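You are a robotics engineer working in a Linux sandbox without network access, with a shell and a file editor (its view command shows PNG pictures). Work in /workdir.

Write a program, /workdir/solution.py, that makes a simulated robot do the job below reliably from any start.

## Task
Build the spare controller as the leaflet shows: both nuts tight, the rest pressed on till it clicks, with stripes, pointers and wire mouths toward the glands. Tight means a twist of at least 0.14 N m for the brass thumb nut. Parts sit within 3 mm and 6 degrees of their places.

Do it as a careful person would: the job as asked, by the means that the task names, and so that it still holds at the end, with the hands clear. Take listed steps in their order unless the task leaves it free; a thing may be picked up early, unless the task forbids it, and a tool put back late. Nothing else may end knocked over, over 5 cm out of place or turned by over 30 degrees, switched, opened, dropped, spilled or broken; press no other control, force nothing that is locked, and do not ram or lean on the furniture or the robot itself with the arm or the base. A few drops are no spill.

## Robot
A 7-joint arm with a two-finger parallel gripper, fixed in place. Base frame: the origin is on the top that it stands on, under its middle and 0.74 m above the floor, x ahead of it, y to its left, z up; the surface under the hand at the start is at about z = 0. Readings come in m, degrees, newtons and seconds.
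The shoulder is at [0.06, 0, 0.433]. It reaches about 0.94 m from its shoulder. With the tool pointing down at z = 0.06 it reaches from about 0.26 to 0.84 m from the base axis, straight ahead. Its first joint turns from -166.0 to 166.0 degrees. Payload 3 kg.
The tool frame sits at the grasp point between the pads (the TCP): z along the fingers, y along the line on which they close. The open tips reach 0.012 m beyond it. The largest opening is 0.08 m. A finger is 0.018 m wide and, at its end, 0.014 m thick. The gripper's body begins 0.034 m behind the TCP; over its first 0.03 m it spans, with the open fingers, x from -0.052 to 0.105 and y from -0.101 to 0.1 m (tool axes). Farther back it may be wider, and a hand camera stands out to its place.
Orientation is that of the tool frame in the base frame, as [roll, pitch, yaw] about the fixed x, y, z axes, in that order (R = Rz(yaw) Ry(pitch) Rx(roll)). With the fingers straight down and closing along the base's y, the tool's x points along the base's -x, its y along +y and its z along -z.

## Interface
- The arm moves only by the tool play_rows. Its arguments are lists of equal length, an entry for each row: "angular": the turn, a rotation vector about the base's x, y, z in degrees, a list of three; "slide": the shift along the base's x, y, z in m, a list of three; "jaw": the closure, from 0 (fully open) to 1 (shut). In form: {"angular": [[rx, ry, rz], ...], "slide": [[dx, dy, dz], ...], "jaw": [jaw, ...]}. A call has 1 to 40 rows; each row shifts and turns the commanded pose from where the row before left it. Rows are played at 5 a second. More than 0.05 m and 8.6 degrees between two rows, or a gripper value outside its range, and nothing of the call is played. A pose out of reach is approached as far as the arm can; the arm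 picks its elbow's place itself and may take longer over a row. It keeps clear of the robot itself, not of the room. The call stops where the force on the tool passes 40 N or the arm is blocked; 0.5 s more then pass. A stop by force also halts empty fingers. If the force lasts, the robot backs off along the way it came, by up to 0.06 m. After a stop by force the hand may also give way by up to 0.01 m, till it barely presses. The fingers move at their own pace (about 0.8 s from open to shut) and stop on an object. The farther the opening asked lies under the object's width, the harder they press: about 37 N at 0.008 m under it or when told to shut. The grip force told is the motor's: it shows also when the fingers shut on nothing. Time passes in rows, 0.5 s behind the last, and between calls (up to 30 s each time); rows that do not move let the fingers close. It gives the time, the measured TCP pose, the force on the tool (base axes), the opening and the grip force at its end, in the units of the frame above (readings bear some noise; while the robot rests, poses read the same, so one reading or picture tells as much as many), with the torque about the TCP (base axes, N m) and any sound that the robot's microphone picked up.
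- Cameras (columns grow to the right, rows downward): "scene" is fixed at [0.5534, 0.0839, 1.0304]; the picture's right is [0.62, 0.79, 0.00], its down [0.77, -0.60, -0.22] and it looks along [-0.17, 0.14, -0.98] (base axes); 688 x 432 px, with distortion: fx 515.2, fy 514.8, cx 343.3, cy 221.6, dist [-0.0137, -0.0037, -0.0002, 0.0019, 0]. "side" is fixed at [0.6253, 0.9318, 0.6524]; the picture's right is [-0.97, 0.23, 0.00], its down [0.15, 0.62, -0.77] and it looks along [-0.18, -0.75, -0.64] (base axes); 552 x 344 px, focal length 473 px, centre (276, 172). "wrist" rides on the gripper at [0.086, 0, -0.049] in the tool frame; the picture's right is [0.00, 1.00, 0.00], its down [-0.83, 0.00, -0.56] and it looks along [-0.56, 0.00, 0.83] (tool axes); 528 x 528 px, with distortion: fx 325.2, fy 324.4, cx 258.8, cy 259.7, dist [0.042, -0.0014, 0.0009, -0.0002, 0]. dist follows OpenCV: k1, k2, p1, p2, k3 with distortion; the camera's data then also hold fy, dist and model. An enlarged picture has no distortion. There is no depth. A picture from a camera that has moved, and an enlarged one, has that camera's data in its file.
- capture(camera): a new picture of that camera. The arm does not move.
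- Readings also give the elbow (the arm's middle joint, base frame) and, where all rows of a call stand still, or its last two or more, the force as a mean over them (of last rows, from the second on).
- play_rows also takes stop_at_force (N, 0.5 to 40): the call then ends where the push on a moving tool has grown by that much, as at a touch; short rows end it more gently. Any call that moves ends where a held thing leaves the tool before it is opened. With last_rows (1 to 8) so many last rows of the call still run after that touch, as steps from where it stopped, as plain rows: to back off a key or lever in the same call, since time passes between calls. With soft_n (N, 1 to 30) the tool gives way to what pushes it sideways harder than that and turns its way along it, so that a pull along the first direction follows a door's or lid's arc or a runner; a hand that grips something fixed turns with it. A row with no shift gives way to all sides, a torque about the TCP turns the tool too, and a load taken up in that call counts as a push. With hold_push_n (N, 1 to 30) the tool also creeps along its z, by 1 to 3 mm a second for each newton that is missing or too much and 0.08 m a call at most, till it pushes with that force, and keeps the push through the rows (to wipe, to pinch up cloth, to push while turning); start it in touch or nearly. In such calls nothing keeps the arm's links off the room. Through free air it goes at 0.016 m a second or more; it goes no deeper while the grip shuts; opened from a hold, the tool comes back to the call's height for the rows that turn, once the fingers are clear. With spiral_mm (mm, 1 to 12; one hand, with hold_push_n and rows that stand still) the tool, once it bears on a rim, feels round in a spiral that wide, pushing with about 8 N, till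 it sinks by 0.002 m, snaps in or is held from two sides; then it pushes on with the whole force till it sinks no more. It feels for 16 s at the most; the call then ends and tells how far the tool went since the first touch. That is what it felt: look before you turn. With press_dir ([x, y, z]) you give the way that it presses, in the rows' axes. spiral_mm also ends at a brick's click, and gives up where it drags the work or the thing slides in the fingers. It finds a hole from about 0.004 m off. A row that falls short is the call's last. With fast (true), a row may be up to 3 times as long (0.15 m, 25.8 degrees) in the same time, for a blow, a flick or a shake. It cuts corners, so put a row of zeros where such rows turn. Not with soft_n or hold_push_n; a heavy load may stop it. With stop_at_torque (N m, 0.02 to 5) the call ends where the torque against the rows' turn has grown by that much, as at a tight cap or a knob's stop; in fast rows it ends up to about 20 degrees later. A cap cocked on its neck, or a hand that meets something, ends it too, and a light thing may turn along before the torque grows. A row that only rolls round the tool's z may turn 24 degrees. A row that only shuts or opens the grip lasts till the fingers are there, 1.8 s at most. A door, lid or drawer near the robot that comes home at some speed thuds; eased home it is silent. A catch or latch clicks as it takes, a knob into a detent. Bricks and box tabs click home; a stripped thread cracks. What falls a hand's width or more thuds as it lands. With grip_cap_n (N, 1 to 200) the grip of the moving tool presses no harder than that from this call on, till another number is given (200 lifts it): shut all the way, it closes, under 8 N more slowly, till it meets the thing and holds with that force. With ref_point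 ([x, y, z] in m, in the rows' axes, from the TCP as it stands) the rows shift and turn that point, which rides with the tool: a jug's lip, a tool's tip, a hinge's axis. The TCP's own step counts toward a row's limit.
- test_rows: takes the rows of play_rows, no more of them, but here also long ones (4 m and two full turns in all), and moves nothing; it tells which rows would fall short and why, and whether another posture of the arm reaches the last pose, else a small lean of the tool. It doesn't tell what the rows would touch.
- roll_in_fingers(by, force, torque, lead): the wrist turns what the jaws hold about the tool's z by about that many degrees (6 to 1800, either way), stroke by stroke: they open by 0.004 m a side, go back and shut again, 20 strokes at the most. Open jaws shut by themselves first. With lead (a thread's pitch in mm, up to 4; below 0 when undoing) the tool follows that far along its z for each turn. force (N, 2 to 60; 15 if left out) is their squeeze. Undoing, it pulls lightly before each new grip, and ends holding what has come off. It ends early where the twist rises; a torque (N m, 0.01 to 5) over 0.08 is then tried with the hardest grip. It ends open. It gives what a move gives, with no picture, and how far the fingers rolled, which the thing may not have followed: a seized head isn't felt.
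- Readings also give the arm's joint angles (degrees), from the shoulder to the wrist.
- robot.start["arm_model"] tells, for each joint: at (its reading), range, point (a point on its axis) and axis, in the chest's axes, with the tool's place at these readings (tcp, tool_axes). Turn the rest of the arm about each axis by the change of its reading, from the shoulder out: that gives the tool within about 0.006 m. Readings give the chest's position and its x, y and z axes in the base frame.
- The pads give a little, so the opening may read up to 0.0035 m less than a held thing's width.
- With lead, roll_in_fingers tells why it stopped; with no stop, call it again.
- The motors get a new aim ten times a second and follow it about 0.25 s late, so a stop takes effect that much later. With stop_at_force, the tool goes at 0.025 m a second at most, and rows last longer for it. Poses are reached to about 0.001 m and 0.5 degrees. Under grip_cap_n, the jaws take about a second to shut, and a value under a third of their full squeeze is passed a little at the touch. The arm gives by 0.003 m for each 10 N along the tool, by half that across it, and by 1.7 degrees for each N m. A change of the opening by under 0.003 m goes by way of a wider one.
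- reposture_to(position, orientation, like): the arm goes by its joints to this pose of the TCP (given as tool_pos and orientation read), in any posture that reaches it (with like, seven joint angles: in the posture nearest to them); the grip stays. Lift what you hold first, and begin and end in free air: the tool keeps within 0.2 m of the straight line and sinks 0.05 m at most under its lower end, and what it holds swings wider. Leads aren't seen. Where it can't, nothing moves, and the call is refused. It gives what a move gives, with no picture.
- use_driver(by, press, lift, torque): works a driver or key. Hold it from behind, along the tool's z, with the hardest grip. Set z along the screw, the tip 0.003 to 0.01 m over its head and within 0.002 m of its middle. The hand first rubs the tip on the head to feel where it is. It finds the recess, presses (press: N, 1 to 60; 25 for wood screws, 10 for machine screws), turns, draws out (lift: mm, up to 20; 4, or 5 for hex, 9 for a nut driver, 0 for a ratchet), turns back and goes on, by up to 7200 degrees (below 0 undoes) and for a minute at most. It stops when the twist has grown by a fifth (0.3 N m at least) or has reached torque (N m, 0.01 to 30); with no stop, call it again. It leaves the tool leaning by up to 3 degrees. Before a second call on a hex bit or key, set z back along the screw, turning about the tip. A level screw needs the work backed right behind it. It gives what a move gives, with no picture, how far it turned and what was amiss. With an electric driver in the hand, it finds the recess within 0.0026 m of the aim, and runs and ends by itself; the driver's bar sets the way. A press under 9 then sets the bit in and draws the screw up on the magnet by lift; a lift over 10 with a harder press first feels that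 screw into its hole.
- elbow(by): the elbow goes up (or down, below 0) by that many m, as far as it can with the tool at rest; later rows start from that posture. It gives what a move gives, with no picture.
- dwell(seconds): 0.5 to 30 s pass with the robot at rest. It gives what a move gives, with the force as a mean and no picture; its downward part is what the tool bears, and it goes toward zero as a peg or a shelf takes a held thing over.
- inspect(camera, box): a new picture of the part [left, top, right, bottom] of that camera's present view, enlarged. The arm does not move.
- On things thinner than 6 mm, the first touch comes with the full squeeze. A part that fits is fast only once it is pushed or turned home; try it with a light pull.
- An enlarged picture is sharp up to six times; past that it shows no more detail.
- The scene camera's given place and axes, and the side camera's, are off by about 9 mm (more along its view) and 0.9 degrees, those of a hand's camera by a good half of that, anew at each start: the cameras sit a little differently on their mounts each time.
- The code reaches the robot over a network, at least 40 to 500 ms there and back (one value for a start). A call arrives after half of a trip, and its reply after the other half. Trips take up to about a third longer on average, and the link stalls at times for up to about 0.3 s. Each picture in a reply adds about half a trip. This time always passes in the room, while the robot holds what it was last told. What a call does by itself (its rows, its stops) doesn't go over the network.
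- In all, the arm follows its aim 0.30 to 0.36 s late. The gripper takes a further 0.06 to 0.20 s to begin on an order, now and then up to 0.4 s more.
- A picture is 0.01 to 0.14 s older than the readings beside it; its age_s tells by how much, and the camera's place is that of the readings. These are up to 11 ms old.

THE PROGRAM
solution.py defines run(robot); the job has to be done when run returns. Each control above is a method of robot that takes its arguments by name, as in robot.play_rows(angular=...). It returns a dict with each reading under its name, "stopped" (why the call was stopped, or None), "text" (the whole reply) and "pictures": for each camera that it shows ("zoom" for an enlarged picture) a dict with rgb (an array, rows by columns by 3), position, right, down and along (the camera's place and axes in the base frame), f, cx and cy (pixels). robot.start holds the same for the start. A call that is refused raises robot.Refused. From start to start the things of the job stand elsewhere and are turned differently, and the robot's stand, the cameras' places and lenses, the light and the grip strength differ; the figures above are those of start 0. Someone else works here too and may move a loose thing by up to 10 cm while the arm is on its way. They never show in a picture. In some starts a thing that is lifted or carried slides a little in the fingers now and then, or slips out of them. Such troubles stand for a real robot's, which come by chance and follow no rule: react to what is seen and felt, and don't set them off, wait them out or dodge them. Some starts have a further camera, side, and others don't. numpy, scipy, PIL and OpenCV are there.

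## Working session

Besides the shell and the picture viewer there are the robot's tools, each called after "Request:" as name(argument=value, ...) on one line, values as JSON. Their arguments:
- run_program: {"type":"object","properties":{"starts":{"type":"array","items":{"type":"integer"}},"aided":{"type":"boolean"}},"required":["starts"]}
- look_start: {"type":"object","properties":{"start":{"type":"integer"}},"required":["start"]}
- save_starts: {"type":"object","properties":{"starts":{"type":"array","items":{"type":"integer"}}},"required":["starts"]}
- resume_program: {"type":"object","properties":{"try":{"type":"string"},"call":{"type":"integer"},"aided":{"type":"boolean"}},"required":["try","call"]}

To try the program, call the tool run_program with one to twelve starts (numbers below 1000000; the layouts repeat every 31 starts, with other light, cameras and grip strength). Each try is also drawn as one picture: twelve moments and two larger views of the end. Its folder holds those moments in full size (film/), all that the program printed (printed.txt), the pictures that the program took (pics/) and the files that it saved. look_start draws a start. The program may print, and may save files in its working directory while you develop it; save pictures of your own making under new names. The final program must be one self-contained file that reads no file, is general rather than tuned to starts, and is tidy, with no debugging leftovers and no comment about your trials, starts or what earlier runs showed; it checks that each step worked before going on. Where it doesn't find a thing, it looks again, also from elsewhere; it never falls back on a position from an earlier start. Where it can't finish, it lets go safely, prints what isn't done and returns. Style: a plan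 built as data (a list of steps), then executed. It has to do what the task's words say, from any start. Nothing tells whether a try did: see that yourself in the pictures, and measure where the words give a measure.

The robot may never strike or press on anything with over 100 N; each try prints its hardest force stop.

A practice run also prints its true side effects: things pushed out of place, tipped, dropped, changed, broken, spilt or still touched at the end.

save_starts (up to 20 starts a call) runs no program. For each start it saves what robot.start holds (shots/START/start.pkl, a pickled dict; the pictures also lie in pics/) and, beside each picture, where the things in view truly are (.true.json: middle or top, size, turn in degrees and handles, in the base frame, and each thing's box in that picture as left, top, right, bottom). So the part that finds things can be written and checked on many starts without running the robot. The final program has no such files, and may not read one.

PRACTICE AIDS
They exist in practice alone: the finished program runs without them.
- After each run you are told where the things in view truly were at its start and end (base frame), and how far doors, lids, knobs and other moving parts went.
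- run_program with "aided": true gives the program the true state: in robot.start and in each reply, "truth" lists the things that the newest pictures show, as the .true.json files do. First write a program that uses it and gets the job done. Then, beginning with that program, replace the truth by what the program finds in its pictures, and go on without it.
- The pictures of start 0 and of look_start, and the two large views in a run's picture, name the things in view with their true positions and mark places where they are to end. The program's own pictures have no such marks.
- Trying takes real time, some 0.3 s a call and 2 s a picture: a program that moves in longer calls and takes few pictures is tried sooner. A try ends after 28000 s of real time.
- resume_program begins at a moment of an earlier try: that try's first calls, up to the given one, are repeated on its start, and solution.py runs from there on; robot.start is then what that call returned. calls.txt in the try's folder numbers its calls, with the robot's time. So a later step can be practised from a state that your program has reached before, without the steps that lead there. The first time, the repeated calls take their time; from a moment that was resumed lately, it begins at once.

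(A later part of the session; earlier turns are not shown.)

Request:
run_program(starts=[93,94,95,96,97,98,99], aided=true)

```text
start 93: the program ran to its end; ended at 2300 s after 756 calls; force stops 0; side effects: none; picture: runs/026_start93/film.png
truly, at the start (base frame, m): circuit board middle [0.531, 0.401, 0.013], turned -143.0 degrees; capacitor middle [0.373, -0.146, 0.011], turned 50.0 degrees; capacitor middle [0.348, 0.112, 0.011], turned 8.0 degrees; relay middle [0.405, 0.19, 0.009], turned -177.0 degrees; blade fuse middle [0.279, 0.218, 0.004], turned 96.0 degrees; two-way terminal plug middle [0.251, 0.062, 0.012], turned 76.0 degrees; three-way terminal plug middle [0.554, 0.211, 0.02], turned 6.0 degrees; four-way terminal plug middle [0.457, -0.082, 0.012], turned 66.0 degrees; control knob middle [0.421, 0.335, 0.009], turned -123.0 degrees; control knob middle [0.652, 0.17, 0.009], turned 37.0 degrees; brass thumb nut middle [0.445, 0.286, 0.01], turned 143.0 degrees; brass thumb nut middle [0.708, 0.276, 0.01], turned -28.0 degrees
truly, at the end (base frame, m): circuit board middle [0.549, 0.215, 0.029], turned -135.0 degrees; capacitor middle [0.598, 0.218, 0.04], turned -135.0 degrees; capacitor middle [0.576, 0.195, 0.04], turned -135.0 degrees; relay middle [0.584, 0.253, 0.035], turned 45.0 degrees; blade fuse middle [0.522, 0.188, 0.033], turned 45.0 degrees; two-way terminal plug middle [0.559, 0.276, 0.031], turned -135.0 degrees; three-way terminal plug middle [0.308, 0.339, 0.012], turned 0.0 degrees; four-way terminal plug middle [0.457, -0.082, 0.012], turned 66.0 degrees; control knob middle [0.421, 0.335, 0.009], turned -123.0 degrees; control knob middle [0.652, 0.17, 0.009], turned 37.0 degrees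; brass thumb nut middle [0.487, 0.175, 0.027], turned 154.0 degrees; brass thumb nut middle [0.624, 0.241, 0.027], turned -169.0 degrees; long parts holder middle [0.35, 0.046, 0.007], turned -135.0 degrees; short parts holder middle [0.425, -0.001, 0.007], turned -136.0 degrees
[116 316] stock lacking [] 469 MB
[153 401] board onto the studs: the circuit board has slipped out of the fingers
[199 510] both nuts tight: the thumb nut has slipped out of the fingers
[390 1245] both nuts tight: the thumb nut isn't where it was expected
[756 2300] TIME LIMIT
[756 2300] end 197 pictures 2720 s real 237 s cpu 469 MB

start 94: the program ran to its end; ended at 1272 s after 303 calls; force stops 0; side effects: none; picture: runs/026_start94/film.png
truly, at the start (base frame, m): circuit board middle [0.683, 0.418, 0.013], turned -136.0 degrees; capacitor middle [0.325, -0.162, 0.011], turned 156.0 degrees; capacitor middle [0.211, 0.141, 0.011], turned 162.0 degrees; relay middle [0.402, 0.328, 0.009], turned 72.0 degrees; blade fuse middle [0.321, 0.136, 0.004], turned 90.0 degrees; two-way terminal plug middle [0.362, 0.24, 0.012], turned 147.0 degrees; three-way terminal plug middle [0.491, 0.213, 0.02], turned 40.0 degrees; four-way terminal plug middle [0.308, 0.311, 0.012], turned -9.0 degrees; control knob middle [0.5, 0.44, 0.009], turned 131.0 degrees; control knob middle [0.776, 0.296, 0.009], turned 142.0 degrees; brass thumb nut middle [0.695, 0.287, 0.01], turned -106.0 degrees; brass thumb nut middle [0.399, 0.199, 0.01], turned -126.0 degrees; short parts holder middle [0.424, 0.0, 0.007], turned -135.0 degrees; long parts holder middle [0.35, 0.046, 0.007], turned -135.0 degrees; pump casing middle [0.237, -0.216, 0.065], turned -135.0 degrees; leaflet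 middle [0.778, 0.106, 0.133], turned -131.0 degrees
truly, at the end (base frame, m): circuit board middle [0.549, 0.216, 0.029], turned -135.0 degrees; capacitor middle [0.325, -0.162, 0.011], turned 156.0 degrees; capacitor middle [0.211, 0.141, 0.011], turned 162.0 degrees; relay middle [0.402, 0.328, 0.009], turned 72.0 degrees; blade fuse middle [0.321, 0.136, 0.004], turned 90.0 degrees; two-way terminal plug middle [0.362, 0.24, 0.012], turned 147.0 degrees; three-way terminal plug middle [0.362, 0.438, 0.012], turned 60.0 degrees; four-way terminal plug middle [0.308, 0.311, 0.012], turned -9.0 degrees; control knob middle [0.5, 0.44, 0.009], turned 131.0 degrees; control knob middle [0.776, 0.296, 0.009], turned 142.0 degrees; brass thumb nut middle [0.624, 0.241, 0.027], turned -111.0 degrees; brass thumb nut middle [0.341, 0.214, 0.009], turned -109.0 degrees; long parts holder middle [0.35, 0.046, 0.007], turned -135.0 degrees; short parts holder middle [0.424, 0.0, 0.007], turned -135.0 degrees
[118 312] stock lacking [] 470 MB
[204 801] both nuts tight: the nut isn't tight on the board
[223 924] both nuts tight: the nut isn't tight on the board
[247 1139] both nuts tight: the thumb nut isn't where it was expected
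[267 1181] both nuts tight: the thumb nut wasn't caught by the fingers
[301 1267] both nuts tight: the arm can't get there
[303 1272] Not done: both nuts tight; check of the board; both capacitors; relay; fuse; two-way plug; three-way plug; four-way plug; both knobs; last check
[303 1272] end 91 pictures 1473 s real 150 s cpu 470 MB

start 95: the program ran to its end; ended at 2304 s after 660 calls; force stops 0; side effects: sc two is still touched; picture: runs/026_start95/film.png
truly, at the start (base frame, m): circuit board middle [0.477, 0.136, 0.013], turned -177.0 degrees; capacitor middle [0.465, 0.3, 0.019], turned -158.0 degrees; capacitor middle [0.776, 0.136, 0.011], turned 98.0 degrees; relay middle [0.595, 0.079, 0.009], turned -1.0 degrees; blade fuse middle [0.199, 0.214, 0.004], turned 33.0 degrees; two-way terminal plug middle [0.677, 0.463, 0.012], turned -169.0 degrees; three-way terminal plug middle [0.607, 0.218, 0.007], turned -6.0 degrees; four-way terminal plug middle [0.641, 0.199, 0.012], turned -36.0 degrees; control knob middle [0.266, 0.338, 0.009], turned -48.0 degrees; control knob middle [0.215, 0.382, 0.009], turned 173.0 degrees; brass thumb nut middle [0.533, 0.262, 0.01], turned 29.0 degrees; brass thumb nut middle [0.515, 0.387, 0.01], turned -8.0 degrees
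truly, at the end (base frame, m): circuit board middle [0.41, 0.286, 0.029], turned 0.0 degrees; capacitor middle [0.375, 0.319, 0.04], turned 0.0 degrees; capacitor middle [0.407, 0.319, 0.04], turned 0.0 degrees; relay middle [0.358, 0.284, 0.035], turned 0.0 degrees; blade fuse middle [0.449, 0.286, 0.033], turned 0.0 degrees; two-way terminal plug middle [0.299, 0.326, 0.084], turned -90.0 degrees; three-way terminal plug middle [0.607, 0.218, 0.007], turned -6.0 degrees; four-way terminal plug middle [0.641, 0.199, 0.012], turned -36.0 degrees; control knob middle [0.266, 0.338, 0.009], turned -48.0 degrees; control knob middle [0.215, 0.382, 0.009], turned 173.0 degrees; brass thumb nut middle [0.482, 0.271, 0.027], turned -14.0 degrees; brass thumb nut middle [0.338, 0.321, 0.027], turned -65.0 degrees; leaflet middle [0.431, 0.525, 0.133], turned -2.0 degrees; short parts holder middle [0.65, 0.353, 0.007], turned 1.0 degrees; long parts holder middle [0.686, 0.274, 0.007], turned 7.0 degrees
[168 471] stock lacking ['thumb nut'] 487 MB
[205 572] board onto the studs: the circuit board wasn't caught by the fingers
[455 1749] enter capacitor False [ 1.   0.1  7.9 -0.3  0.  -0.8]
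[464 1782] enter capacitor False [ 0.9  0.6  7.9  0.1 -0.1 -0.3]
[476 1826] enter capacitor False [ 2.1 -6.8  6.2  0.7 -0.6 -0.6]
[660 2304] TIME LIMIT
[660 2304] end 179 pictures 2666 s real 208 s cpu 487 MB

start 96: the program ran to its end; ended at 1888 s after 564 calls; force stops 0; side effects: none; picture: runs/026_start96/film.png
truly, at the start (base frame, m): circuit board middle [0.155, 0.387, 0.013], turned -179.0 degrees; capacitor middle [0.28, 0.248, 0.011], turned -15.0 degrees; capacitor middle [0.412, 0.384, 0.019], turned -96.0 degrees; relay middle [0.653, 0.463, 0.012], turned -157.0 degrees; blade fuse middle [0.637, 0.198, 0.004], turned 112.0 degrees; two-way terminal plug middle [0.389, 0.343, 0.02], turned 91.0 degrees; three-way terminal plug middle [0.522, 0.289, 0.012], turned 152.0 degrees; four-way terminal plug middle [0.384, 0.149, 0.012], turned -41.0 degrees; control knob middle [0.509, 0.223, 0.009], turned -155.0 degrees; control knob middle [0.395, 0.456, 0.009], turned -146.0 degrees; brass thumb nut middle [0.329, 0.461, 0.01], turned 92.0 degrees; brass thumb nut middle [0.462, 0.149, 0.01], turned -55.0 degrees; long parts holder middle [0.67, 0.315, 0.007], turned 0.0 degrees
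truly, at the end (base frame, m): circuit board middle [0.411, 0.335, 0.029], turned 0.0 degrees; capacitor middle [0.407, 0.368, 0.04], turned 0.0 degrees; capacitor middle [0.375, 0.369, 0.04], turned 0.0 degrees; relay middle [0.356, 0.335, 0.038], turned -91.0 degrees; blade fuse middle [0.449, 0.335, 0.033], turned 0.0 degrees; two-way terminal plug middle [0.36, 0.3, 0.031], turned 0.0 degrees; three-way terminal plug middle [0.522, 0.289, 0.012], turned 152.0 degrees; four-way terminal plug middle [0.384, 0.149, 0.012], turned -41.0 degrees; control knob middle [0.509, 0.223, 0.009], turned -155.0 degrees; control knob middle [0.395, 0.456, 0.009], turned -146.0 degrees; brass thumb nut middle [0.338, 0.371, 0.027], turned 48.0 degrees; brass thumb nut middle [0.482, 0.321, 0.027], turned -119.0 degrees; long parts holder middle [0.67, 0.315, 0.007], turned 0.0 degrees
[116 324] stock lacking [] 468 MB
[508 1747] three-way plug: the 3-way plug wasn't caught by the fingers
[521 1779] three-way plug: the 3-way plug wasn't caught by the fingers
[534 1811] three-way plug: the 3-way plug wasn't caught by the fingers
[549 1847] three-way plug: the 3-way plug wasn't caught by the fingers
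[562 1881] three-way plug: the 3-way plug wasn't caught by the fingers
[564 1888] Not done: three-way plug; four-way plug; both knobs; last check
[564 1888] end 140 pictures 2245 s real 196 s cpu 468 MB

start 97: the program ran to its end; ended at 2308 s after 623 calls; force stops 0; side effects: none; picture: runs/026_start97/film.png
truly, at the start (base frame, m): circuit board middle [0.122, 0.279, 0.013], turned -4.0 degrees; capacitor middle [0.457, 0.174, 0.011], turned 40.0 degrees; capacitor middle [0.462, 0.07, 0.011], turned -168.0 degrees; relay middle [0.395, 0.244, 0.017], turned -179.0 degrees; blade fuse middle [0.711, 0.258, 0.007], turned -128.0 degrees; two-way terminal plug middle [0.41, 0.146, 0.012], turned 136.0 degrees; three-way terminal plug middle [0.646, 0.225, 0.018], turned 66.0 degrees; four-way terminal plug middle [0.485, 0.369, 0.012], turned -154.0 degrees; control knob middle [0.136, 0.528, 0.009], turned 138.0 degrees; control knob middle [0.278, 0.383, 0.009], turned 124.0 degrees; brass thumb nut middle [0.226, 0.162, 0.01], turned -132.0 degrees; brass thumb nut middle [0.371, 0.138, 0.01], turned -15.0 degrees; leaflet middle [0.385, 0.528, 0.133], turned 4.0 degrees; short parts holder middle [0.6, 0.35, 0.007], turned 0.0 degrees; long parts holder middle [0.594, 0.232, 0.007], turned 14.0 degrees
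truly, at the end (base frame, m): circuit board middle [0.361, 0.285, 0.029], turned 0.0 degrees; capacitor middle [0.325, 0.318, 0.04], turned 0.0 degrees; capacitor middle [0.357, 0.318, 0.04], turned 0.0 degrees; relay middle [0.309, 0.283, 0.035], turned 180.0 degrees; blade fuse middle [0.399, 0.284, 0.033], turned 0.0 degrees; two-way terminal plug middle [0.311, 0.249, 0.031], turned 0.0 degrees; three-way terminal plug middle [0.646, 0.225, 0.018], turned 66.0 degrees; four-way terminal plug middle [0.485, 0.369, 0.012], turned -154.0 degrees; control knob middle [0.136, 0.528, 0.009], turned 138.0 degrees; control knob middle [0.278, 0.383, 0.009], turned 124.0 degrees; brass thumb nut middle [0.288, 0.321, 0.027], turned -126.0 degrees; brass thumb nut middle [0.432, 0.271, 0.027], turned -29.0 degrees; long parts holder middle [0.594, 0.233, 0.007], turned 14.0 degrees; short parts holder middle [0.6, 0.35, 0.007], turned 0.0 degrees; impeller middle [0.87, 0.265, 0.009], turned 32.0 degrees; pump casing middle [0.885, 0.37, 0.065], turned 0.0 degrees
[121 346] stock lacking [] 469 MB
[216 876] both nuts tight: the nut isn't tight on the board
[270 1352] both nuts tight: the nut isn't tight on the board
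[382 1742] enter capacitor False [-1.3  9.2  5.4 -0.3  0.8 -2.5]
[489 1990] fuse: the fuse has slipped out of the fingers
[571 2174] two-way plug: the 2-way plug has slipped out of the fingers
[623 2308] TIME LIMIT
[623 2308] end 171 pictures 2655 s real 197 s cpu 469 MB

start 98: the program ran to its end; ended at 2304 s after 821 calls; force stops 0; side effects: sc nut0 is still touched; picture: runs/026_start98/film.png
truly, at the start (base frame, m): circuit board middle [0.414, 0.146, 0.013], turned -90.0 degrees; capacitor middle [0.232, 0.356, 0.011], turned 168.0 degrees; capacitor middle [0.776, 0.218, 0.011], turned -96.0 degrees; relay middle [0.513, 0.141, 0.009], turned -141.0 degrees; blade fuse middle [0.755, 0.446, 0.004], turned 118.0 degrees; two-way terminal plug middle [0.489, 0.31, 0.02], turned -67.0 degrees; three-way terminal plug middle [0.826, 0.287, 0.012], turned -179.0 degrees; four-way terminal plug middle [0.517, 0.389, 0.012], turned 92.0 degrees; control knob middle [0.058, 0.407, 0.009], turned 19.0 degrees; control knob middle [0.351, 0.439, 0.009], turned -148.0 degrees; brass thumb nut middle [0.5, 0.231, 0.01], turned -28.0 degrees; brass thumb nut middle [0.56, 0.203, 0.01], turned -83.0 degrees; leaflet middle [0.463, 0.595, 0.133], turned 1.0 degrees
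truly, at the end (base frame, m): circuit board middle [0.41, 0.334, 0.029], turned 0.0 degrees; capacitor middle [0.232, 0.356, 0.011], turned 168.0 degrees; capacitor middle [0.776, 0.218, 0.011], turned -96.0 degrees; relay middle [0.513, 0.141, 0.009], turned -141.0 degrees; blade fuse middle [0.755, 0.446, 0.004], turned 118.0 degrees; two-way terminal plug middle [0.549, 0.038, 0.012], turned -60.0 degrees; three-way terminal plug middle [0.826, 0.287, 0.012], turned -179.0 degrees; four-way terminal plug middle [0.517, 0.389, 0.012], turned 92.0 degrees; control knob middle [0.058, 0.407, 0.009], turned 19.0 degrees; control knob middle [0.351, 0.439, 0.009], turned -148.0 degrees; brass thumb nut middle [0.123, 0.513, 0.01], turned 6.0 degrees; brass thumb nut middle [0.482, 0.321, 0.027], turned -77.0 degrees; leaflet middle [0.463, 0.595, 0.133], turned 1.0 degrees
[114 319] stock lacking [] 469 MB
[206 788] both nuts tight: the thumb nut has slipped out of the fingers
[465 1434] both nuts tight: the thumb nut has slipped out of the fingers
[475 1458] both nuts tight: the thumb nut isn't where it was expected
[732 2078] both nuts tight: the thumb nut has slipped out of the fingers
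[821 2304] TIME LIMIT
[821 2304] end 186 pictures 2471 s real 285 s cpu 469 MB

start 99: the program ran to its end; ended at 2302 s after 800 calls; force stops 0; side effects: none; picture: runs/026_start99/film.png
truly, at the start (base frame, m): circuit board middle [0.231, 0.663, 0.013], turned -114.0 degrees; capacitor middle [0.217, 0.24, 0.011], turned -149.0 degrees; capacitor middle [0.461, 0.337, 0.011], turned -46.0 degrees; relay middle [0.407, -0.012, 0.009], turned 153.0 degrees; blade fuse middle [0.22, 0.491, 0.004], turned -179.0 degrees; two-way terminal plug middle [0.192, 0.427, 0.012], turned 116.0 degrees; three-way terminal plug middle [0.355, 0.418, 0.02], turned 40.0 degrees; four-way terminal plug middle [0.23, 0.324, 0.012], turned 108.0 degrees; control knob middle [0.464, 0.42, 0.009], turned 3.0 degrees; control knob middle [0.45, 0.727, 0.009], turned 82.0 degrees; brass thumb nut middle [0.237, 0.137, 0.01], turned 50.0 degrees; brass thumb nut middle [0.449, 0.354, 0.01], turned -84.0 degrees
truly, at the end (base frame, m): circuit board middle [0.335, 0.441, 0.029], turned -90.0 degrees; capacitor middle [0.368, 0.477, 0.04], turned -90.0 degrees; capacitor middle [0.368, 0.445, 0.04], turned -90.0 degrees; relay middle [0.333, 0.493, 0.035], turned -90.0 degrees; blade fuse middle [0.335, 0.402, 0.033], turned 90.0 degrees; two-way terminal plug middle [0.299, 0.491, 0.031], turned -90.0 degrees; three-way terminal plug middle [0.299, 0.453, 0.031], turned -90.0 degrees; four-way terminal plug middle [0.299, 0.409, 0.031], turned -90.0 degrees; control knob middle [0.369, 0.375, 0.035], turned -89.0 degrees; control knob middle [0.369, 0.407, 0.035], turned -90.0 degrees; brass thumb nut middle [0.371, 0.512, 0.027], turned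 62.0 degrees; brass thumb nut middle [0.321, 0.368, 0.027], turned -56.0 degrees; leaflet middle [0.589, 0.44, 0.133], turned -90.0 degrees; short parts holder middle [0.4, 0.2, 0.007], turned -90.0 degrees; long parts holder middle [0.315, 0.18, 0.007], turned -90.0 degrees
[117 306] stock lacking [] 468 MB
[380 1356] relay: the relay isn't where it was expected
[401 1395] relay: the relay wasn't caught by the fingers
[408 1408] relay: the hand has no clear way
[441 1490] relay: the hand has no clear way
[800 2302] TIME LIMIT
[800 2302] end 204 pictures 2725 s real 247 s cpu 468 MB
```

```bash
cd /workdir; for s in 93 94 95 96 97 98 99; do echo == $s; grep -h 'STEP' runs/026_start$s/full.txt | tr '\n' ';' | sed 's/>> STEP//g'; echo; done; dev/st 026_start94 "both nuts"
```

```text
== 93
 find the things 0; board onto the studs 316; both nuts tight 483; check of the board 1730; both capacitors 1754; relay 2038; fuse 2122; two-way plug 2210; three-way plug 2296;
== 94
 find the things 0; board onto the studs 312; both nuts tight 423;
== 95
 find the things 0; board onto the studs 471; both nuts tight 672; check of the board 1355; both capacitors 1382; relay 2029; fuse 2118; two-way plug 2273;
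== 96
 find the things 0; board onto the studs 324; both nuts tight 534; check of the board 1103; both capacitors 1126; relay 1420; fuse 1576; two-way plug 1664; three-way plug 1728;
== 97
 find the things 0; board onto the studs 346; both nuts tight 503; check of the board 1544; both capacitors 1568; relay 1866; fuse 1951; two-way plug 2147; three-way plug 2299;
== 98
 find the things 0; board onto the studs 319; both nuts tight 453;
== 99
 find the things 0; board onto the studs 306; both nuts tight 430; check of the board 1034; both capacitors 1050; relay 1346; fuse 1698; two-way plug 1839; three-way plug 1908; four-way plug 1964; both knobs 2030; last check 2293;
>> STEP both nuts tight 423
>> grasp thumb nut [695. 287. 9.] 1.3 lean -0 w 19 bite 7.5 spare 6.0 
>> grasp thumb nut [399. 198. 9.] 1.4 lean -0 w 19 bite 7.3 spare 6.0 
171 439 pick 1 {g200} [692.9 284.1 82.1] t0 F[0.5, 1.1, 0.4] w30.9 
>> confirm thumb nut [ 0. 0.3 0. -0. 0. -0.3] 0.37 1.85 err [ 0.1 -0. -0.7] yaw 0 tilt 0/0
175 447 pick 16 {s4} [693.9 285. 21.7] t0 F[-0.5, 0.3, -0.1] w30.9 
176 448 pick 1 {g200} [693.9 285. 21.7] t0 F[-0.3, 0.0, 0.2] w18.0 
>> move seat
>> hold thumb nut moved [ 0.1 -0.2 -0.5 -0.1 -0.3 -0. ] 0.37 lean 0 err [-0.1 -0.6 0.3] yaw 0 tilt 0/0
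>> move seat
181 457 enter/come_down 13 {s5} [624.4 237.9 55.7] t0 F[0.0, -0.8, -0.2] w18.0 
182 459 enter 18 {s4} [624.6 238.7 50.2] t0 F[-0.3, 0.6, -0.1] w18.0 stopped in row 9: F
183 462 enter 3 {SPIRAL 10 4} [623.6 238.7 44. ] t0 F[0.3, 0.4, 0.4] w17.9 went: [-0.0009, 0.0001, -0.006] | SANK
>> enter thumb nut True [-0.5 0.3 4.7 0.3 0.1 0.1]
188 469 screw 1 {g200} [624.9 240.6 106. ] t0 F[0.4, -0.3, 0.3] w30.2 
189 473 screw/come_down 16 {s5} [625. 240.5 46.2] t0 F[0.6, 0.0, -0.9] w30.2 
190 516 screw ROLL [624.5 241.3 43.8] t0 F[-1.0, 0.4, -0.4] w29.5 fingers rolled: 720.0 | strokes: 5
191 567 screw ROLL [624.3 240.8 43.2] t0 F[-0.7, -0.1, 0.1] w29.4 fingers rolled: 720.0 | strokes: 5
192 618 screw ROLL [624.1 241. 40.9] t0 F[0.0, 0.0, -0.6] w29.1 fingers rolled: 720.0 | strokes: 5
193 620 screw 2 [624.4 240.9 43.9] t0 F[-0.2, -0.1, 0.7] w30.0 
194 677 screw ROLL [624.3 240.6 43.3] t1 F[-0.7, -0.2, -0.6] w29.1 fingers rolled: 720.0 | strokes: 5
195 734 screw ROLL [624.3 240.3 43.3] t1 F[0.4, 0.2, 0.6] w29.2 fingers rolled: 720.0 | strokes: 5
196 788 screw ROLL [624. 240.9 42.8] t1 F[-0.1, 0.3, -0.4] w29.2 fingers rolled: 720.0 | strokes: 5
197 789 screw 1 {g200} [623.9 241. 42.7] t1 F[-0.7, 0.7, -0.5] w34.2 
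198 792 screw 8 [623.5 241. 102.9] t1 F[-0.5, 0.5, -0.6] w34.2 
203 801 sits/go reposture_to [579.6 140.5 199. ] t20 F[0.1, -0.7, 0.0] w34.2 
>> seated thumb nut 2 True [-0.8 0.2 0.3 0.3 -0. 0. ] 0.39 1.93 err [ 0. -0.5 0.7] yaw 0 tilt 0/0 
>> both nuts tight: the nut isn't tight on the board
212 817 screw/go reposture_to [624.4 241.2 106.6] t0 F[0.8, 0.5, -0.5] w34.2 
213 818 screw 1 {g200} [624.4 240.2 106.7] t0 F[-0.2, -0.7, 0.8] w30.3 
214 822 screw/come_down 16 {s5} [624.9 240.1 46.4] t0 F[0.7, -0.9, 0.7] w30.3 
215 870 screw ROLL [624.9 241.4 46.3] t0 F[0.2, -0.2, 0.3] w28.9 fingers rolled: 720.0 | strokes: 5
216 912 screw ROLL [627. 223. 46.8] t0 F[0.2, -1.5, 0.5] w0.0 fingers rolled: 259.0 | strokes: 5 | stopped: the grip shut on nothing
217 914 screw 1 {g200} [627. 223. 46.8] t0 F[0.4, -0.1, 0.4] w33.7 
218 916 screw 8 [626.1 222.8 106. ] t0 F[0.8, -0.3, 0.4] w33.7 
>> seated thumb nut 2 True [-0.6 0.2 0. -0.1 -0.2 2.4] 0.43 1.96 err [ 0.2 -0.4 0.4] yaw 0 tilt 0/0 
>> both nuts tight: the nut isn't tight on the board
231 938 screw 1 {g200} [624.1 241.8 107.2] t0 F[-0.1, -0.3, -0.5] w30.2 
232 942 screw/come_down 16 {s5} [624.3 241. 46.9] t0 F[0.6, 0.4, -0.6] w30.2 
235 992 screw ROLL [624.1 240.7 45.2] t0 F[-0.4, 0.6, -1.4] w28.8 fingers rolled: 720.0 | strokes: 5
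236 1058 screw ROLL [624.3 241.1 44. ] t1 F[1.2, -0.7, 0.5] w29.2 fingers rolled: 720.0 | strokes: 8
237 1119 screw ROLL [624.3 241.1 43.1] t1 F[-0.4, -0.4, 0.6] w29.6 fingers rolled: 467.0 | strokes: 8 | stopped: the twist at the wrist rose to the torque asked for
238 1120 screw 1 {g200} [624.3 241.1 43.1] t1 F[0.2, 0.2, 0.5] w33.7 
239 1122 screw 8 [623.9 240.7 102.9] t1 F[0.5, 0.3, 0.0] w33.7 
>> seated thumb nut 2 True [-0.6 0. 0.4 -0.3 -0.3 -2.4] 0.41 1.94 err [ 0.2 -0.5 0.8] yaw 0 tilt 0/0 
>> grasp thumb nut [399. 198. 9.] 1.4 lean -0 w 19 bite 7.3 spare 6.0 
246 1139 pick 1 {g200} [401.3 198.7 83.5] t0 F[-0.2, -0.1, -0.5] w30.3 
>> confirm thumb nut [-0. 0. 0. -0. -0. -0.] 0.0 1.94 err [ 57.7 -16.1 0.3] yaw 0 tilt 0/70
>> both nuts tight: the thumb nut isn't where it was expected
>> study brass [337. 214. 4.] thumb nut [341. 213. 9.] t70 err [-0.4 -1. -0.4] yaw 0 tilt 70/70 like 1.78 sup 0.34
>> grasp thumb nut [341. 213. 9.] 13.5 lean -25 w 19 bite 4.4 spare 4.0 
264 1174 pick 1 {g200} [328.3 215.7 79.5] t45 F[-0.3, 0.6, -0.2] w26.6 
>> confirm thumb nut [-0. -0.1 0. 0. 0. 0.1] 0.35 1.99 err [-0.4 -1.2 -0.4] yaw 0 tilt 70/70
267 1181 pick 16 {s4} [328.4 215.7 43.7] t45 F[-0.2, 0.0, 0.1] w26.6 
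>> both nuts tight: the thumb nut wasn't caught by the fingers
>> study brass [341. 213. 15.] thumb nut [340. 213. 9.] t70 err [-0.6 -1.1 -0.5] yaw 0 tilt 70/70 like 1.81 sup 0.3
>> grasp thumb nut [340. 213. 9.] 18.2 lean 55 w 19 bite 7.3 spare 6.0 
>> both nuts tight: the arm can't get there
303 1272 withdraw/go reposture_to [360. 235.4 330.1] t0 F[0.0, 0.0, -0.3] w26.6 
>> Not done: both nuts tight; check of the board; both capacitors; relay; fuse; two-way plug; three-way plug; four-way plug; both knobs; last check
>> end 91 pictures 1473 s real 150 s cpu 470 MB
```

```bash
cd /workdir; for s in 93 95 96 97 99; do echo == $s; dev/st 026_start$s "both nuts" | grep -e ROLL -e 'enter thumb' -e seated -e 'tight:' -e 'screw/come' -e 'hold thumb'| cut -c1-200; done
```

```text
== 93
>> both nuts tight: the thumb nut has slipped out of the fingers
>> hold thumb nut moved [ 0.9 -0.5 -0.8 -0.2 0.4 0. ] 0.45 lean -0 err [-0.7 -1.2 1.3] yaw 0 tilt 0/0
>> enter thumb nut True [-1.1 0.1 5.6 0.2 0.2 -0.3]
237 585 screw/come_down 16 {s5} [487.5 173. 46.3] t0 F[-0.1, -0.3, 0.3] w29.9 
238 638 screw ROLL [487. 174.2 44.4] t1 F[0.4, 0.2, -0.4] w29.3 fingers rolled: 720.0 | strokes: 6
239 691 screw ROLL [487.3 174.6 42.2] t1 F[-1.1, 0.7, -0.2] w29.3 fingers rolled: 720.0 | strokes: 6
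240 745 screw ROLL [486.6 174.3 40.2] t1 F[0.0, 0.2, -0.1] w29.3 fingers rolled: 720.0 | strokes: 6
242 804 screw ROLL [487.2 173.9 43.4] t1 F[-0.2, -0.1, 1.1] w29.2 fingers rolled: 720.0 | strokes: 7
243 863 screw ROLL [487.2 173.9 43.2] t1 F[-0.4, 0.0, -0.1] w29.2 fingers rolled: 720.0 | strokes: 5
244 924 screw ROLL [487.1 174.8 43.1] t1 F[0.2, 0.2, 0.3] w28.7 fingers rolled: 439.0 | strokes: 7 | stopped: the twist at the wrist rose to the torque asked for
>> seated thumb nut 2 True [-0.8 -0.3 1. -1.8 -0.6 -1.5] 0.39 1.29 err [-0.5 -1.4 1.3] yaw 0 tilt 2/0 
>> both nuts tight: the thumb nut isn't where it was expected
>> hold thumb nut moved [ 0. -0.5 -0.4 -0.2 0.9 0. ] 0.32 lean -1 err [-0.7 -0.9 0.7] yaw 0 tilt 1/0
>> enter thumb nut True [-0.7 0.2 6. 0.3 0. 0.3]
497 1471 screw/come_down 16 {s5} [624.1 240. 45.6] t0 F[-0.2, -0.1, -0.3] w29.4 
498 1523 screw ROLL [623.9 241. 44.5] t1 F[-0.8, -0.3, -0.1] w29.1 fingers rolled: 720.0 | strokes: 6
499 1577 screw ROLL [624.8 241.1 43.3] t1 F[-0.3, 0.2, 0.7] w29.1 fingers rolled: 720.0 | strokes: 6
500 1630 screw ROLL [624.5 240.9 40.6] t1 F[0.5, 0.7, -0.3] w29.1 fingers rolled: 720.0 | strokes: 6
502 1691 screw ROLL [624.8 241.3 43.5] t2 F[0.2, -0.3, -0.5] w29.1 fingers rolled: 720.0 | strokes: 6
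503 1719 screw ROLL [624. 241.3 43.2] t2 F[-0.6, 0.4, -0.9] w29.4 fingers rolled: 198.0 | strokes: 4 | stopped: the twist at the wrist rose to the torque asked for
>> seated thumb nut 2 True [-0.6 0.2 0.7 0.2 -0.8 0.6] 0.4 1.37 err [-0.2 -0.8 0.7] yaw 0 tilt 1/0 
== 95
>> hold thumb nut moved [ 0.8 0.3 -1.3 0.2 -0.6 -0. ] 0.41 lean 1 err [-0.4 0. 1.4] yaw 0 tilt 1/0
>> enter thumb nut True [-0.3 -0.3 5.7 -0.1 -0. -0.2]
268 723 screw/come_down 16 {s5} [482.7 271.9 47.1] t0 F[-1.3, -0.1, 0.3] w29.7 
269 776 screw ROLL [482. 270.9 45.3] t1 F[0.2, 0.4, 0.8] w29.0 fingers rolled: 720.0 | strokes: 6
270 830 screw ROLL [482. 270.8 43.6] t1 F[-0.1, -0.2, -0.9] w29.0 fingers rolled: 720.0 | strokes: 6
271 883 screw ROLL [481.8 270.5 41.4] t1 F[-0.7, 0.9, -0.1] w29.0 fingers rolled: 720.0 | strokes: 6
273 941 screw ROLL [482.7 269.7 42.9] t1 F[0.1, 0.1, -0.6] w29.0 fingers rolled: 720.0 | strokes: 6
274 997 screw ROLL [482.2 269.4 43.1] t1 F[0.1, -0.7, -0.4] w28.9 fingers rolled: 720.0 | strokes: 6
275 1070 screw ROLL [482.2 270.7 43.5] t1 F[0.2, 0.8, 0.9] w29.5 fingers rolled: 411.0 | strokes: 9 | stopped: the twist at the wrist rose to the torque asked for
>> seated thumb nut 2 True [-0.1 -0.7 -0.1 -0.1 -0.5 1.8] 0.45 1.86 err [0.7 0.5 0.8] yaw 0 tilt 1/0 
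>> hold thumb nut moved [ 1.3 0.3 -0.9 0. -0. -0. ] 0.48 lean 0 err [-0.4 -0.9 1. ] yaw 0 tilt 0/0
>> enter thumb nut True [-0.6 -1.2 6.5 0.3 0.1 -0.3]
302 1137 screw/come_down 16 {s5} [339. 321.5 46.1] t0 F[0.7, -0.8, 0.0] w29.8 
303 1190 screw ROLL [338. 320.3 43.5] t1 F[0.1, 0.2, 0.3] w29.2 fingers rolled: 720.0 | strokes: 6
304 1243 screw ROLL [338.2 320.8 41.7] t1 F[-0.7, -0.7, -0.6] w29.2 fingers rolled: 720.0 | strokes: 6
306 1300 screw ROLL [337.8 320.8 42.3] t2 F[1.4, -0.2, -0.1] w29.0 fingers rolled: 720.0 | strokes: 6
307 1342 screw ROLL [338. 320.6 43.4] t2 F[0.6, -0.1, 0.5] w28.7 fingers rolled: 382.0 | strokes: 5 | stopped: the twist at the wrist rose to the torque asked for
>> seated thumb nut 2 True [-0.7 -0.5 0.1 -0.2 0.6 1.3] 0.42 1.98 err [0.3 0.7 0.8] yaw 0 tilt 0/0 
== 96
>> hold thumb nut moved [ 0.7 0.8 -0.4 0.3 -0.4 -0. ] 0.35 lean 0 err [-0.4 0.3 -0.1] yaw 0 tilt 1/0
>> enter thumb nut True [-1.3 -0.4 4.8 -0.1 0.2 0.1]
218 591 screw/come_down 17 {s5} [338.6 371.2 44.6] t0 F[-0.7, 0.3, -0.5] w30.0 
221 647 screw ROLL [337.9 370.5 43.7] t1 F[-0.6, 0.0, 0.0] w28.9 fingers rolled: 720.0 | strokes: 6
222 700 screw ROLL [337.7 370.2 41.8] t1 F[0.2, 0.4, 0.7] w28.9 fingers rolled: 720.0 | strokes: 6
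223 752 screw ROLL [338.3 371. 39.8] t2 F[-0.5, -0.3, 0.5] w28.9 fingers rolled: 720.0 | strokes: 6
225 796 screw ROLL [338.5 371. 41.2] t1 F[-0.1, 0.1, 0.5] w28.7 fingers rolled: 381.0 | strokes: 5 | stopped: the twist at the wrist rose to the torque asked for
>> seated thumb nut 2 True [-0.3 -0.1 0. 0.1 -0.2 4.4] 0.36 1.99 err [0.7 1.2 0.1] yaw 0 tilt 0/0 
>> hold thumb nut moved [-0.4 0.8 -0.6 0.2 0.1 -0. ] 0.45 lean -0 err [-0.3 -1.3 0.2] yaw 0 tilt 1/1
>> enter thumb nut True [-0.7 -1.9 5. 0.1 -0. -0.4]
253 866 screw/come_down 16 {s5} [483. 322.7 45.6] t0 F[0.6, -0.7, 0.5] w29.9 
255 911 screw ROLL [482. 320.8 44. ] t1 F[0.3, 0.2, -0.3] w29.4 fingers rolled: 720.0 | strokes: 5
256 963 screw ROLL [482.3 320.9 42.2] t1 F[0.8, -0.1, -0.1] w29.4 fingers rolled: 720.0 | strokes: 5
257 1016 screw ROLL [482.4 320.7 39.8] t1 F[0.2, 0.5, 0.4] w29.4 fingers rolled: 720.0 | strokes: 5
259 1091 screw ROLL [482.3 321.1 43.3] t1 F[-0.2, 0.1, -0.1] w28.5 fingers rolled: 520.0 | strokes: 8 | stopped: the twist at the wrist rose to the torque asked for
>> seated thumb nut 2 True [-0.3 0.6 -0.1 1.5 0.5 1.8] 0.42 1.95 err [0.6 1.2 0.1] yaw 0 tilt 2/0 
== 97
>> hold thumb nut moved [-0.8 -1. -1. -0.5 -0.7 -0. ] 0.27 lean 1 err [ 0.9 -0.3 0.7] yaw 0 tilt 1/0
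>> enter thumb nut True [ 0.1 0.7 5. 0.4 -0.1 0.3]
202 565 screw/come_down 16 {s5} [432.8 269.4 46.6] t0 F[-0.5, 1.7, -0.4] w29.4 
203 616 screw ROLL [432. 270.7 44.8] t1 F[0.3, -0.4, -0.1] w29.6 fingers rolled: 720.0 | strokes: 6
204 667 screw ROLL [432.3 271.2 43.1] t1 F[0.0, 0.0, 1.1] w29.6 fingers rolled: 720.0 | strokes: 6
205 718 screw ROLL [432.1 271. 41.8] t2 F[0.8, 1.2, 0.7] w29.5 fingers rolled: 720.0 | strokes: 6
207 777 screw ROLL [431.1 270.6 43.8] t2 F[-0.3, -0.4, 0.1] w29.1 fingers rolled: 720.0 | strokes: 6
208 834 screw ROLL [431. 270.8 42.7] t2 F[-0.6, 0.2, -0.1] w29.2 fingers rolled: 720.0 | strokes: 6
209 864 screw ROLL [432.3 270.9 43.4] t2 F[1.3, 1.0, 0.0] w30.0 fingers rolled: 201.0 | strokes: 4 | stopped: it turns too hard, or the strokes slip, at about 0.15 N m
>> seated thumb nut 2 True [-0.6 0.3 0.3 -0.8 -1. 1.3] 0.39 1.94 err [ 0.4 -0.9 1.1] yaw 0 tilt 1/0 
>> both nuts tight: the nut isn't tight on the board
225 899 screw/come_down 16 {s5} [433.1 269.4 47.6] t0 F[0.2, -0.6, 0.2] w29.9 
226 940 screw ROLL [432.1 270.9 45.7] t0 F[0.6, -1.0, 0.1] w28.6 fingers rolled: 471.0 | strokes: 5 | stopped: the twist at the wrist rose to the torque asked for
>> seated thumb nut 2 True [-0.8 0.7 0.6 1.1 0.1 3. ] 0.38 1.95 err [ 0.3 -0.8 1.3] yaw 0 tilt 1/0 
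>> hold thumb nut moved [-1.1 -0.8 -0.6 -0.4 0.4 0.1] 0.31 lean -15 err [-0.4 -0.1 0.5] yaw 0 tilt 1/1
>> enter thumb nut True [-1.7 1.8 5.5 -0.1 -0.1 0.3]
255 1010 screw/come_down 17 {s5} [289.1 319.7 45.9] t0 F[0.1, -0.7, -0.5] w30.2 
256 1052 screw ROLL [288.2 320.9 43.2] t1 F[-0.4, 0.2, 0.6] w29.5 fingers rolled: 720.0 | strokes: 5
257 1104 screw ROLL [288.1 321.1 41.2] t1 F[-0.6, -0.2, 0.2] w29.0 fingers rolled: 720.0 | strokes: 6
259 1164 screw ROLL [287.9 321.1 41. ] t1 F[0.1, 0.0, 0.1] w29.0 fingers rolled: 720.0 | strokes: 7
261 1225 screw ROLL [287.6 320.4 42.9] t2 F[-0.1, 0.5, -0.1] w29.6 fingers rolled: 720.0 | strokes: 6
262 1282 screw ROLL [288.2 320.3 42.8] t2 F[-0.9, 0.3, 1.0] w29.6 fingers rolled: 720.0 | strokes: 6
263 1339 screw ROLL [287.9 321.2 43.3] t3 F[-0.9, 0.0, 0.5] w29.6 fingers rolled: 720.0 | strokes: 6
>> seated thumb nut 2 True [-0.1 0.6 0.5 0.1 0.4 0.2] 0.41 1.99 err [ 1. -0.8 0.8] yaw 0 tilt 0/0 
>> both nuts tight: the nut isn't tight on the board
302 1418 screw/come_down 17 {s5} [288.3 319.9 45.3] t0 F[-0.9, 0.2, 0.4] w29.7 
303 1466 screw ROLL [289.5 319.8 43.5] t1 F[0.4, 0.7, 0.6] w29.0 fingers rolled: 720.0 | strokes: 5
304 1529 screw ROLL [289. 319.8 43.5] t1 F[0.2, -0.1, -0.4] w29.5 fingers rolled: 680.0 | strokes: 6 | stopped: the twist at the wrist rose to the torque asked for
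>> seated thumb nut 2 True [-0.3 0.2 0.3 0.2 0.6 -0.2] 0.4 1.7 err [ 0.8 -1.2 0.6] yaw 0 tilt 0/0 
== 99
>> hold thumb nut moved [ 0.7 0.7 -0.7 0.1 0.9 0. ] 0.38 lean -1 err [-1.9 0.2 0.9] yaw 0 tilt 1/0
>> enter thumb nut True [-1.4 -1.3 4. 0.3 -0.3 -0.1]
192 488 screw/come_down 16 {s5} [321.9 370.3 46.7] t0 F[-0.3, -0.6, -0.5] w29.9 
195 544 screw ROLL [320.9 368.2 43.7] t1 F[0.4, -0.2, 0.0] w29.3 fingers rolled: 720.0 | strokes: 6
196 597 screw ROLL [321.4 368.2 41.6] t1 F[0.0, -0.5, 0.8] w30.1 fingers rolled: 720.0 | strokes: 6
198 652 screw ROLL [320.9 368.4 41.3] t0 F[1.8, -0.5, -0.9] w28.9 fingers rolled: 720.0 | strokes: 6
200 686 screw ROLL [320.7 368.1 43.4] t0 F[-0.1, 0.4, -0.5] w28.7 fingers rolled: 224.0 | strokes: 4 | stopped: the twist at the wrist rose to the torque asked for
>> seated thumb nut 2 True [-0.2 -0.6 0.2 -0.6 -0.6 -2.1] 0.42 1.5 err [-0.4 1.2 0.5] yaw 0 tilt 1/0 
>> hold thumb nut moved [-0.5 0.6 0.7 0.3 0.1 0.1] 0.3 lean 15 err [-0.7 0.3 -1. ] yaw 0 tilt 0/0
>> enter thumb nut True [-0.8 -1.3 3.7 0.2 0. -0. ]
229 749 screw/come_down 16 {s5} [370.1 513.4 46.4] t0 F[0.3, 0.0, 0.2] w30.1 
231 802 screw ROLL [370.9 512. 45.1] t0 F[-0.3, 0.1, -0.6] w29.4 fingers rolled: 720.0 | strokes: 6
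232 855 screw ROLL [370.7 512. 42.9] t1 F[-0.6, 0.0, 0.4] w29.3 fingers rolled: 720.0 | strokes: 6
233 908 screw ROLL [370.9 512.3 41.2] t1 F[-0.7, -0.2, 0.4] w29.9 fingers rolled: 720.0 | strokes: 6
235 968 screw ROLL [370.8 512.2 43. ] t1 F[0.1, -0.1, 0.4] w29.1 fingers rolled: 720.0 | strokes: 6
236 1022 screw ROLL [370.9 512.6 43.2] t1 F[-0.2, 0.6, 0.4] w29.8 fingers rolled: 520.0 | strokes: 6 | stopped: the twist at the wrist rose to the torque asked for
>> seated thumb nut 2 True [ 0.3 -0.9 -0.6 -1.1 -3. -0.6] 0.42 1.94 err [-0.1 0.8 0.1] yaw 0 tilt 3/0 
```

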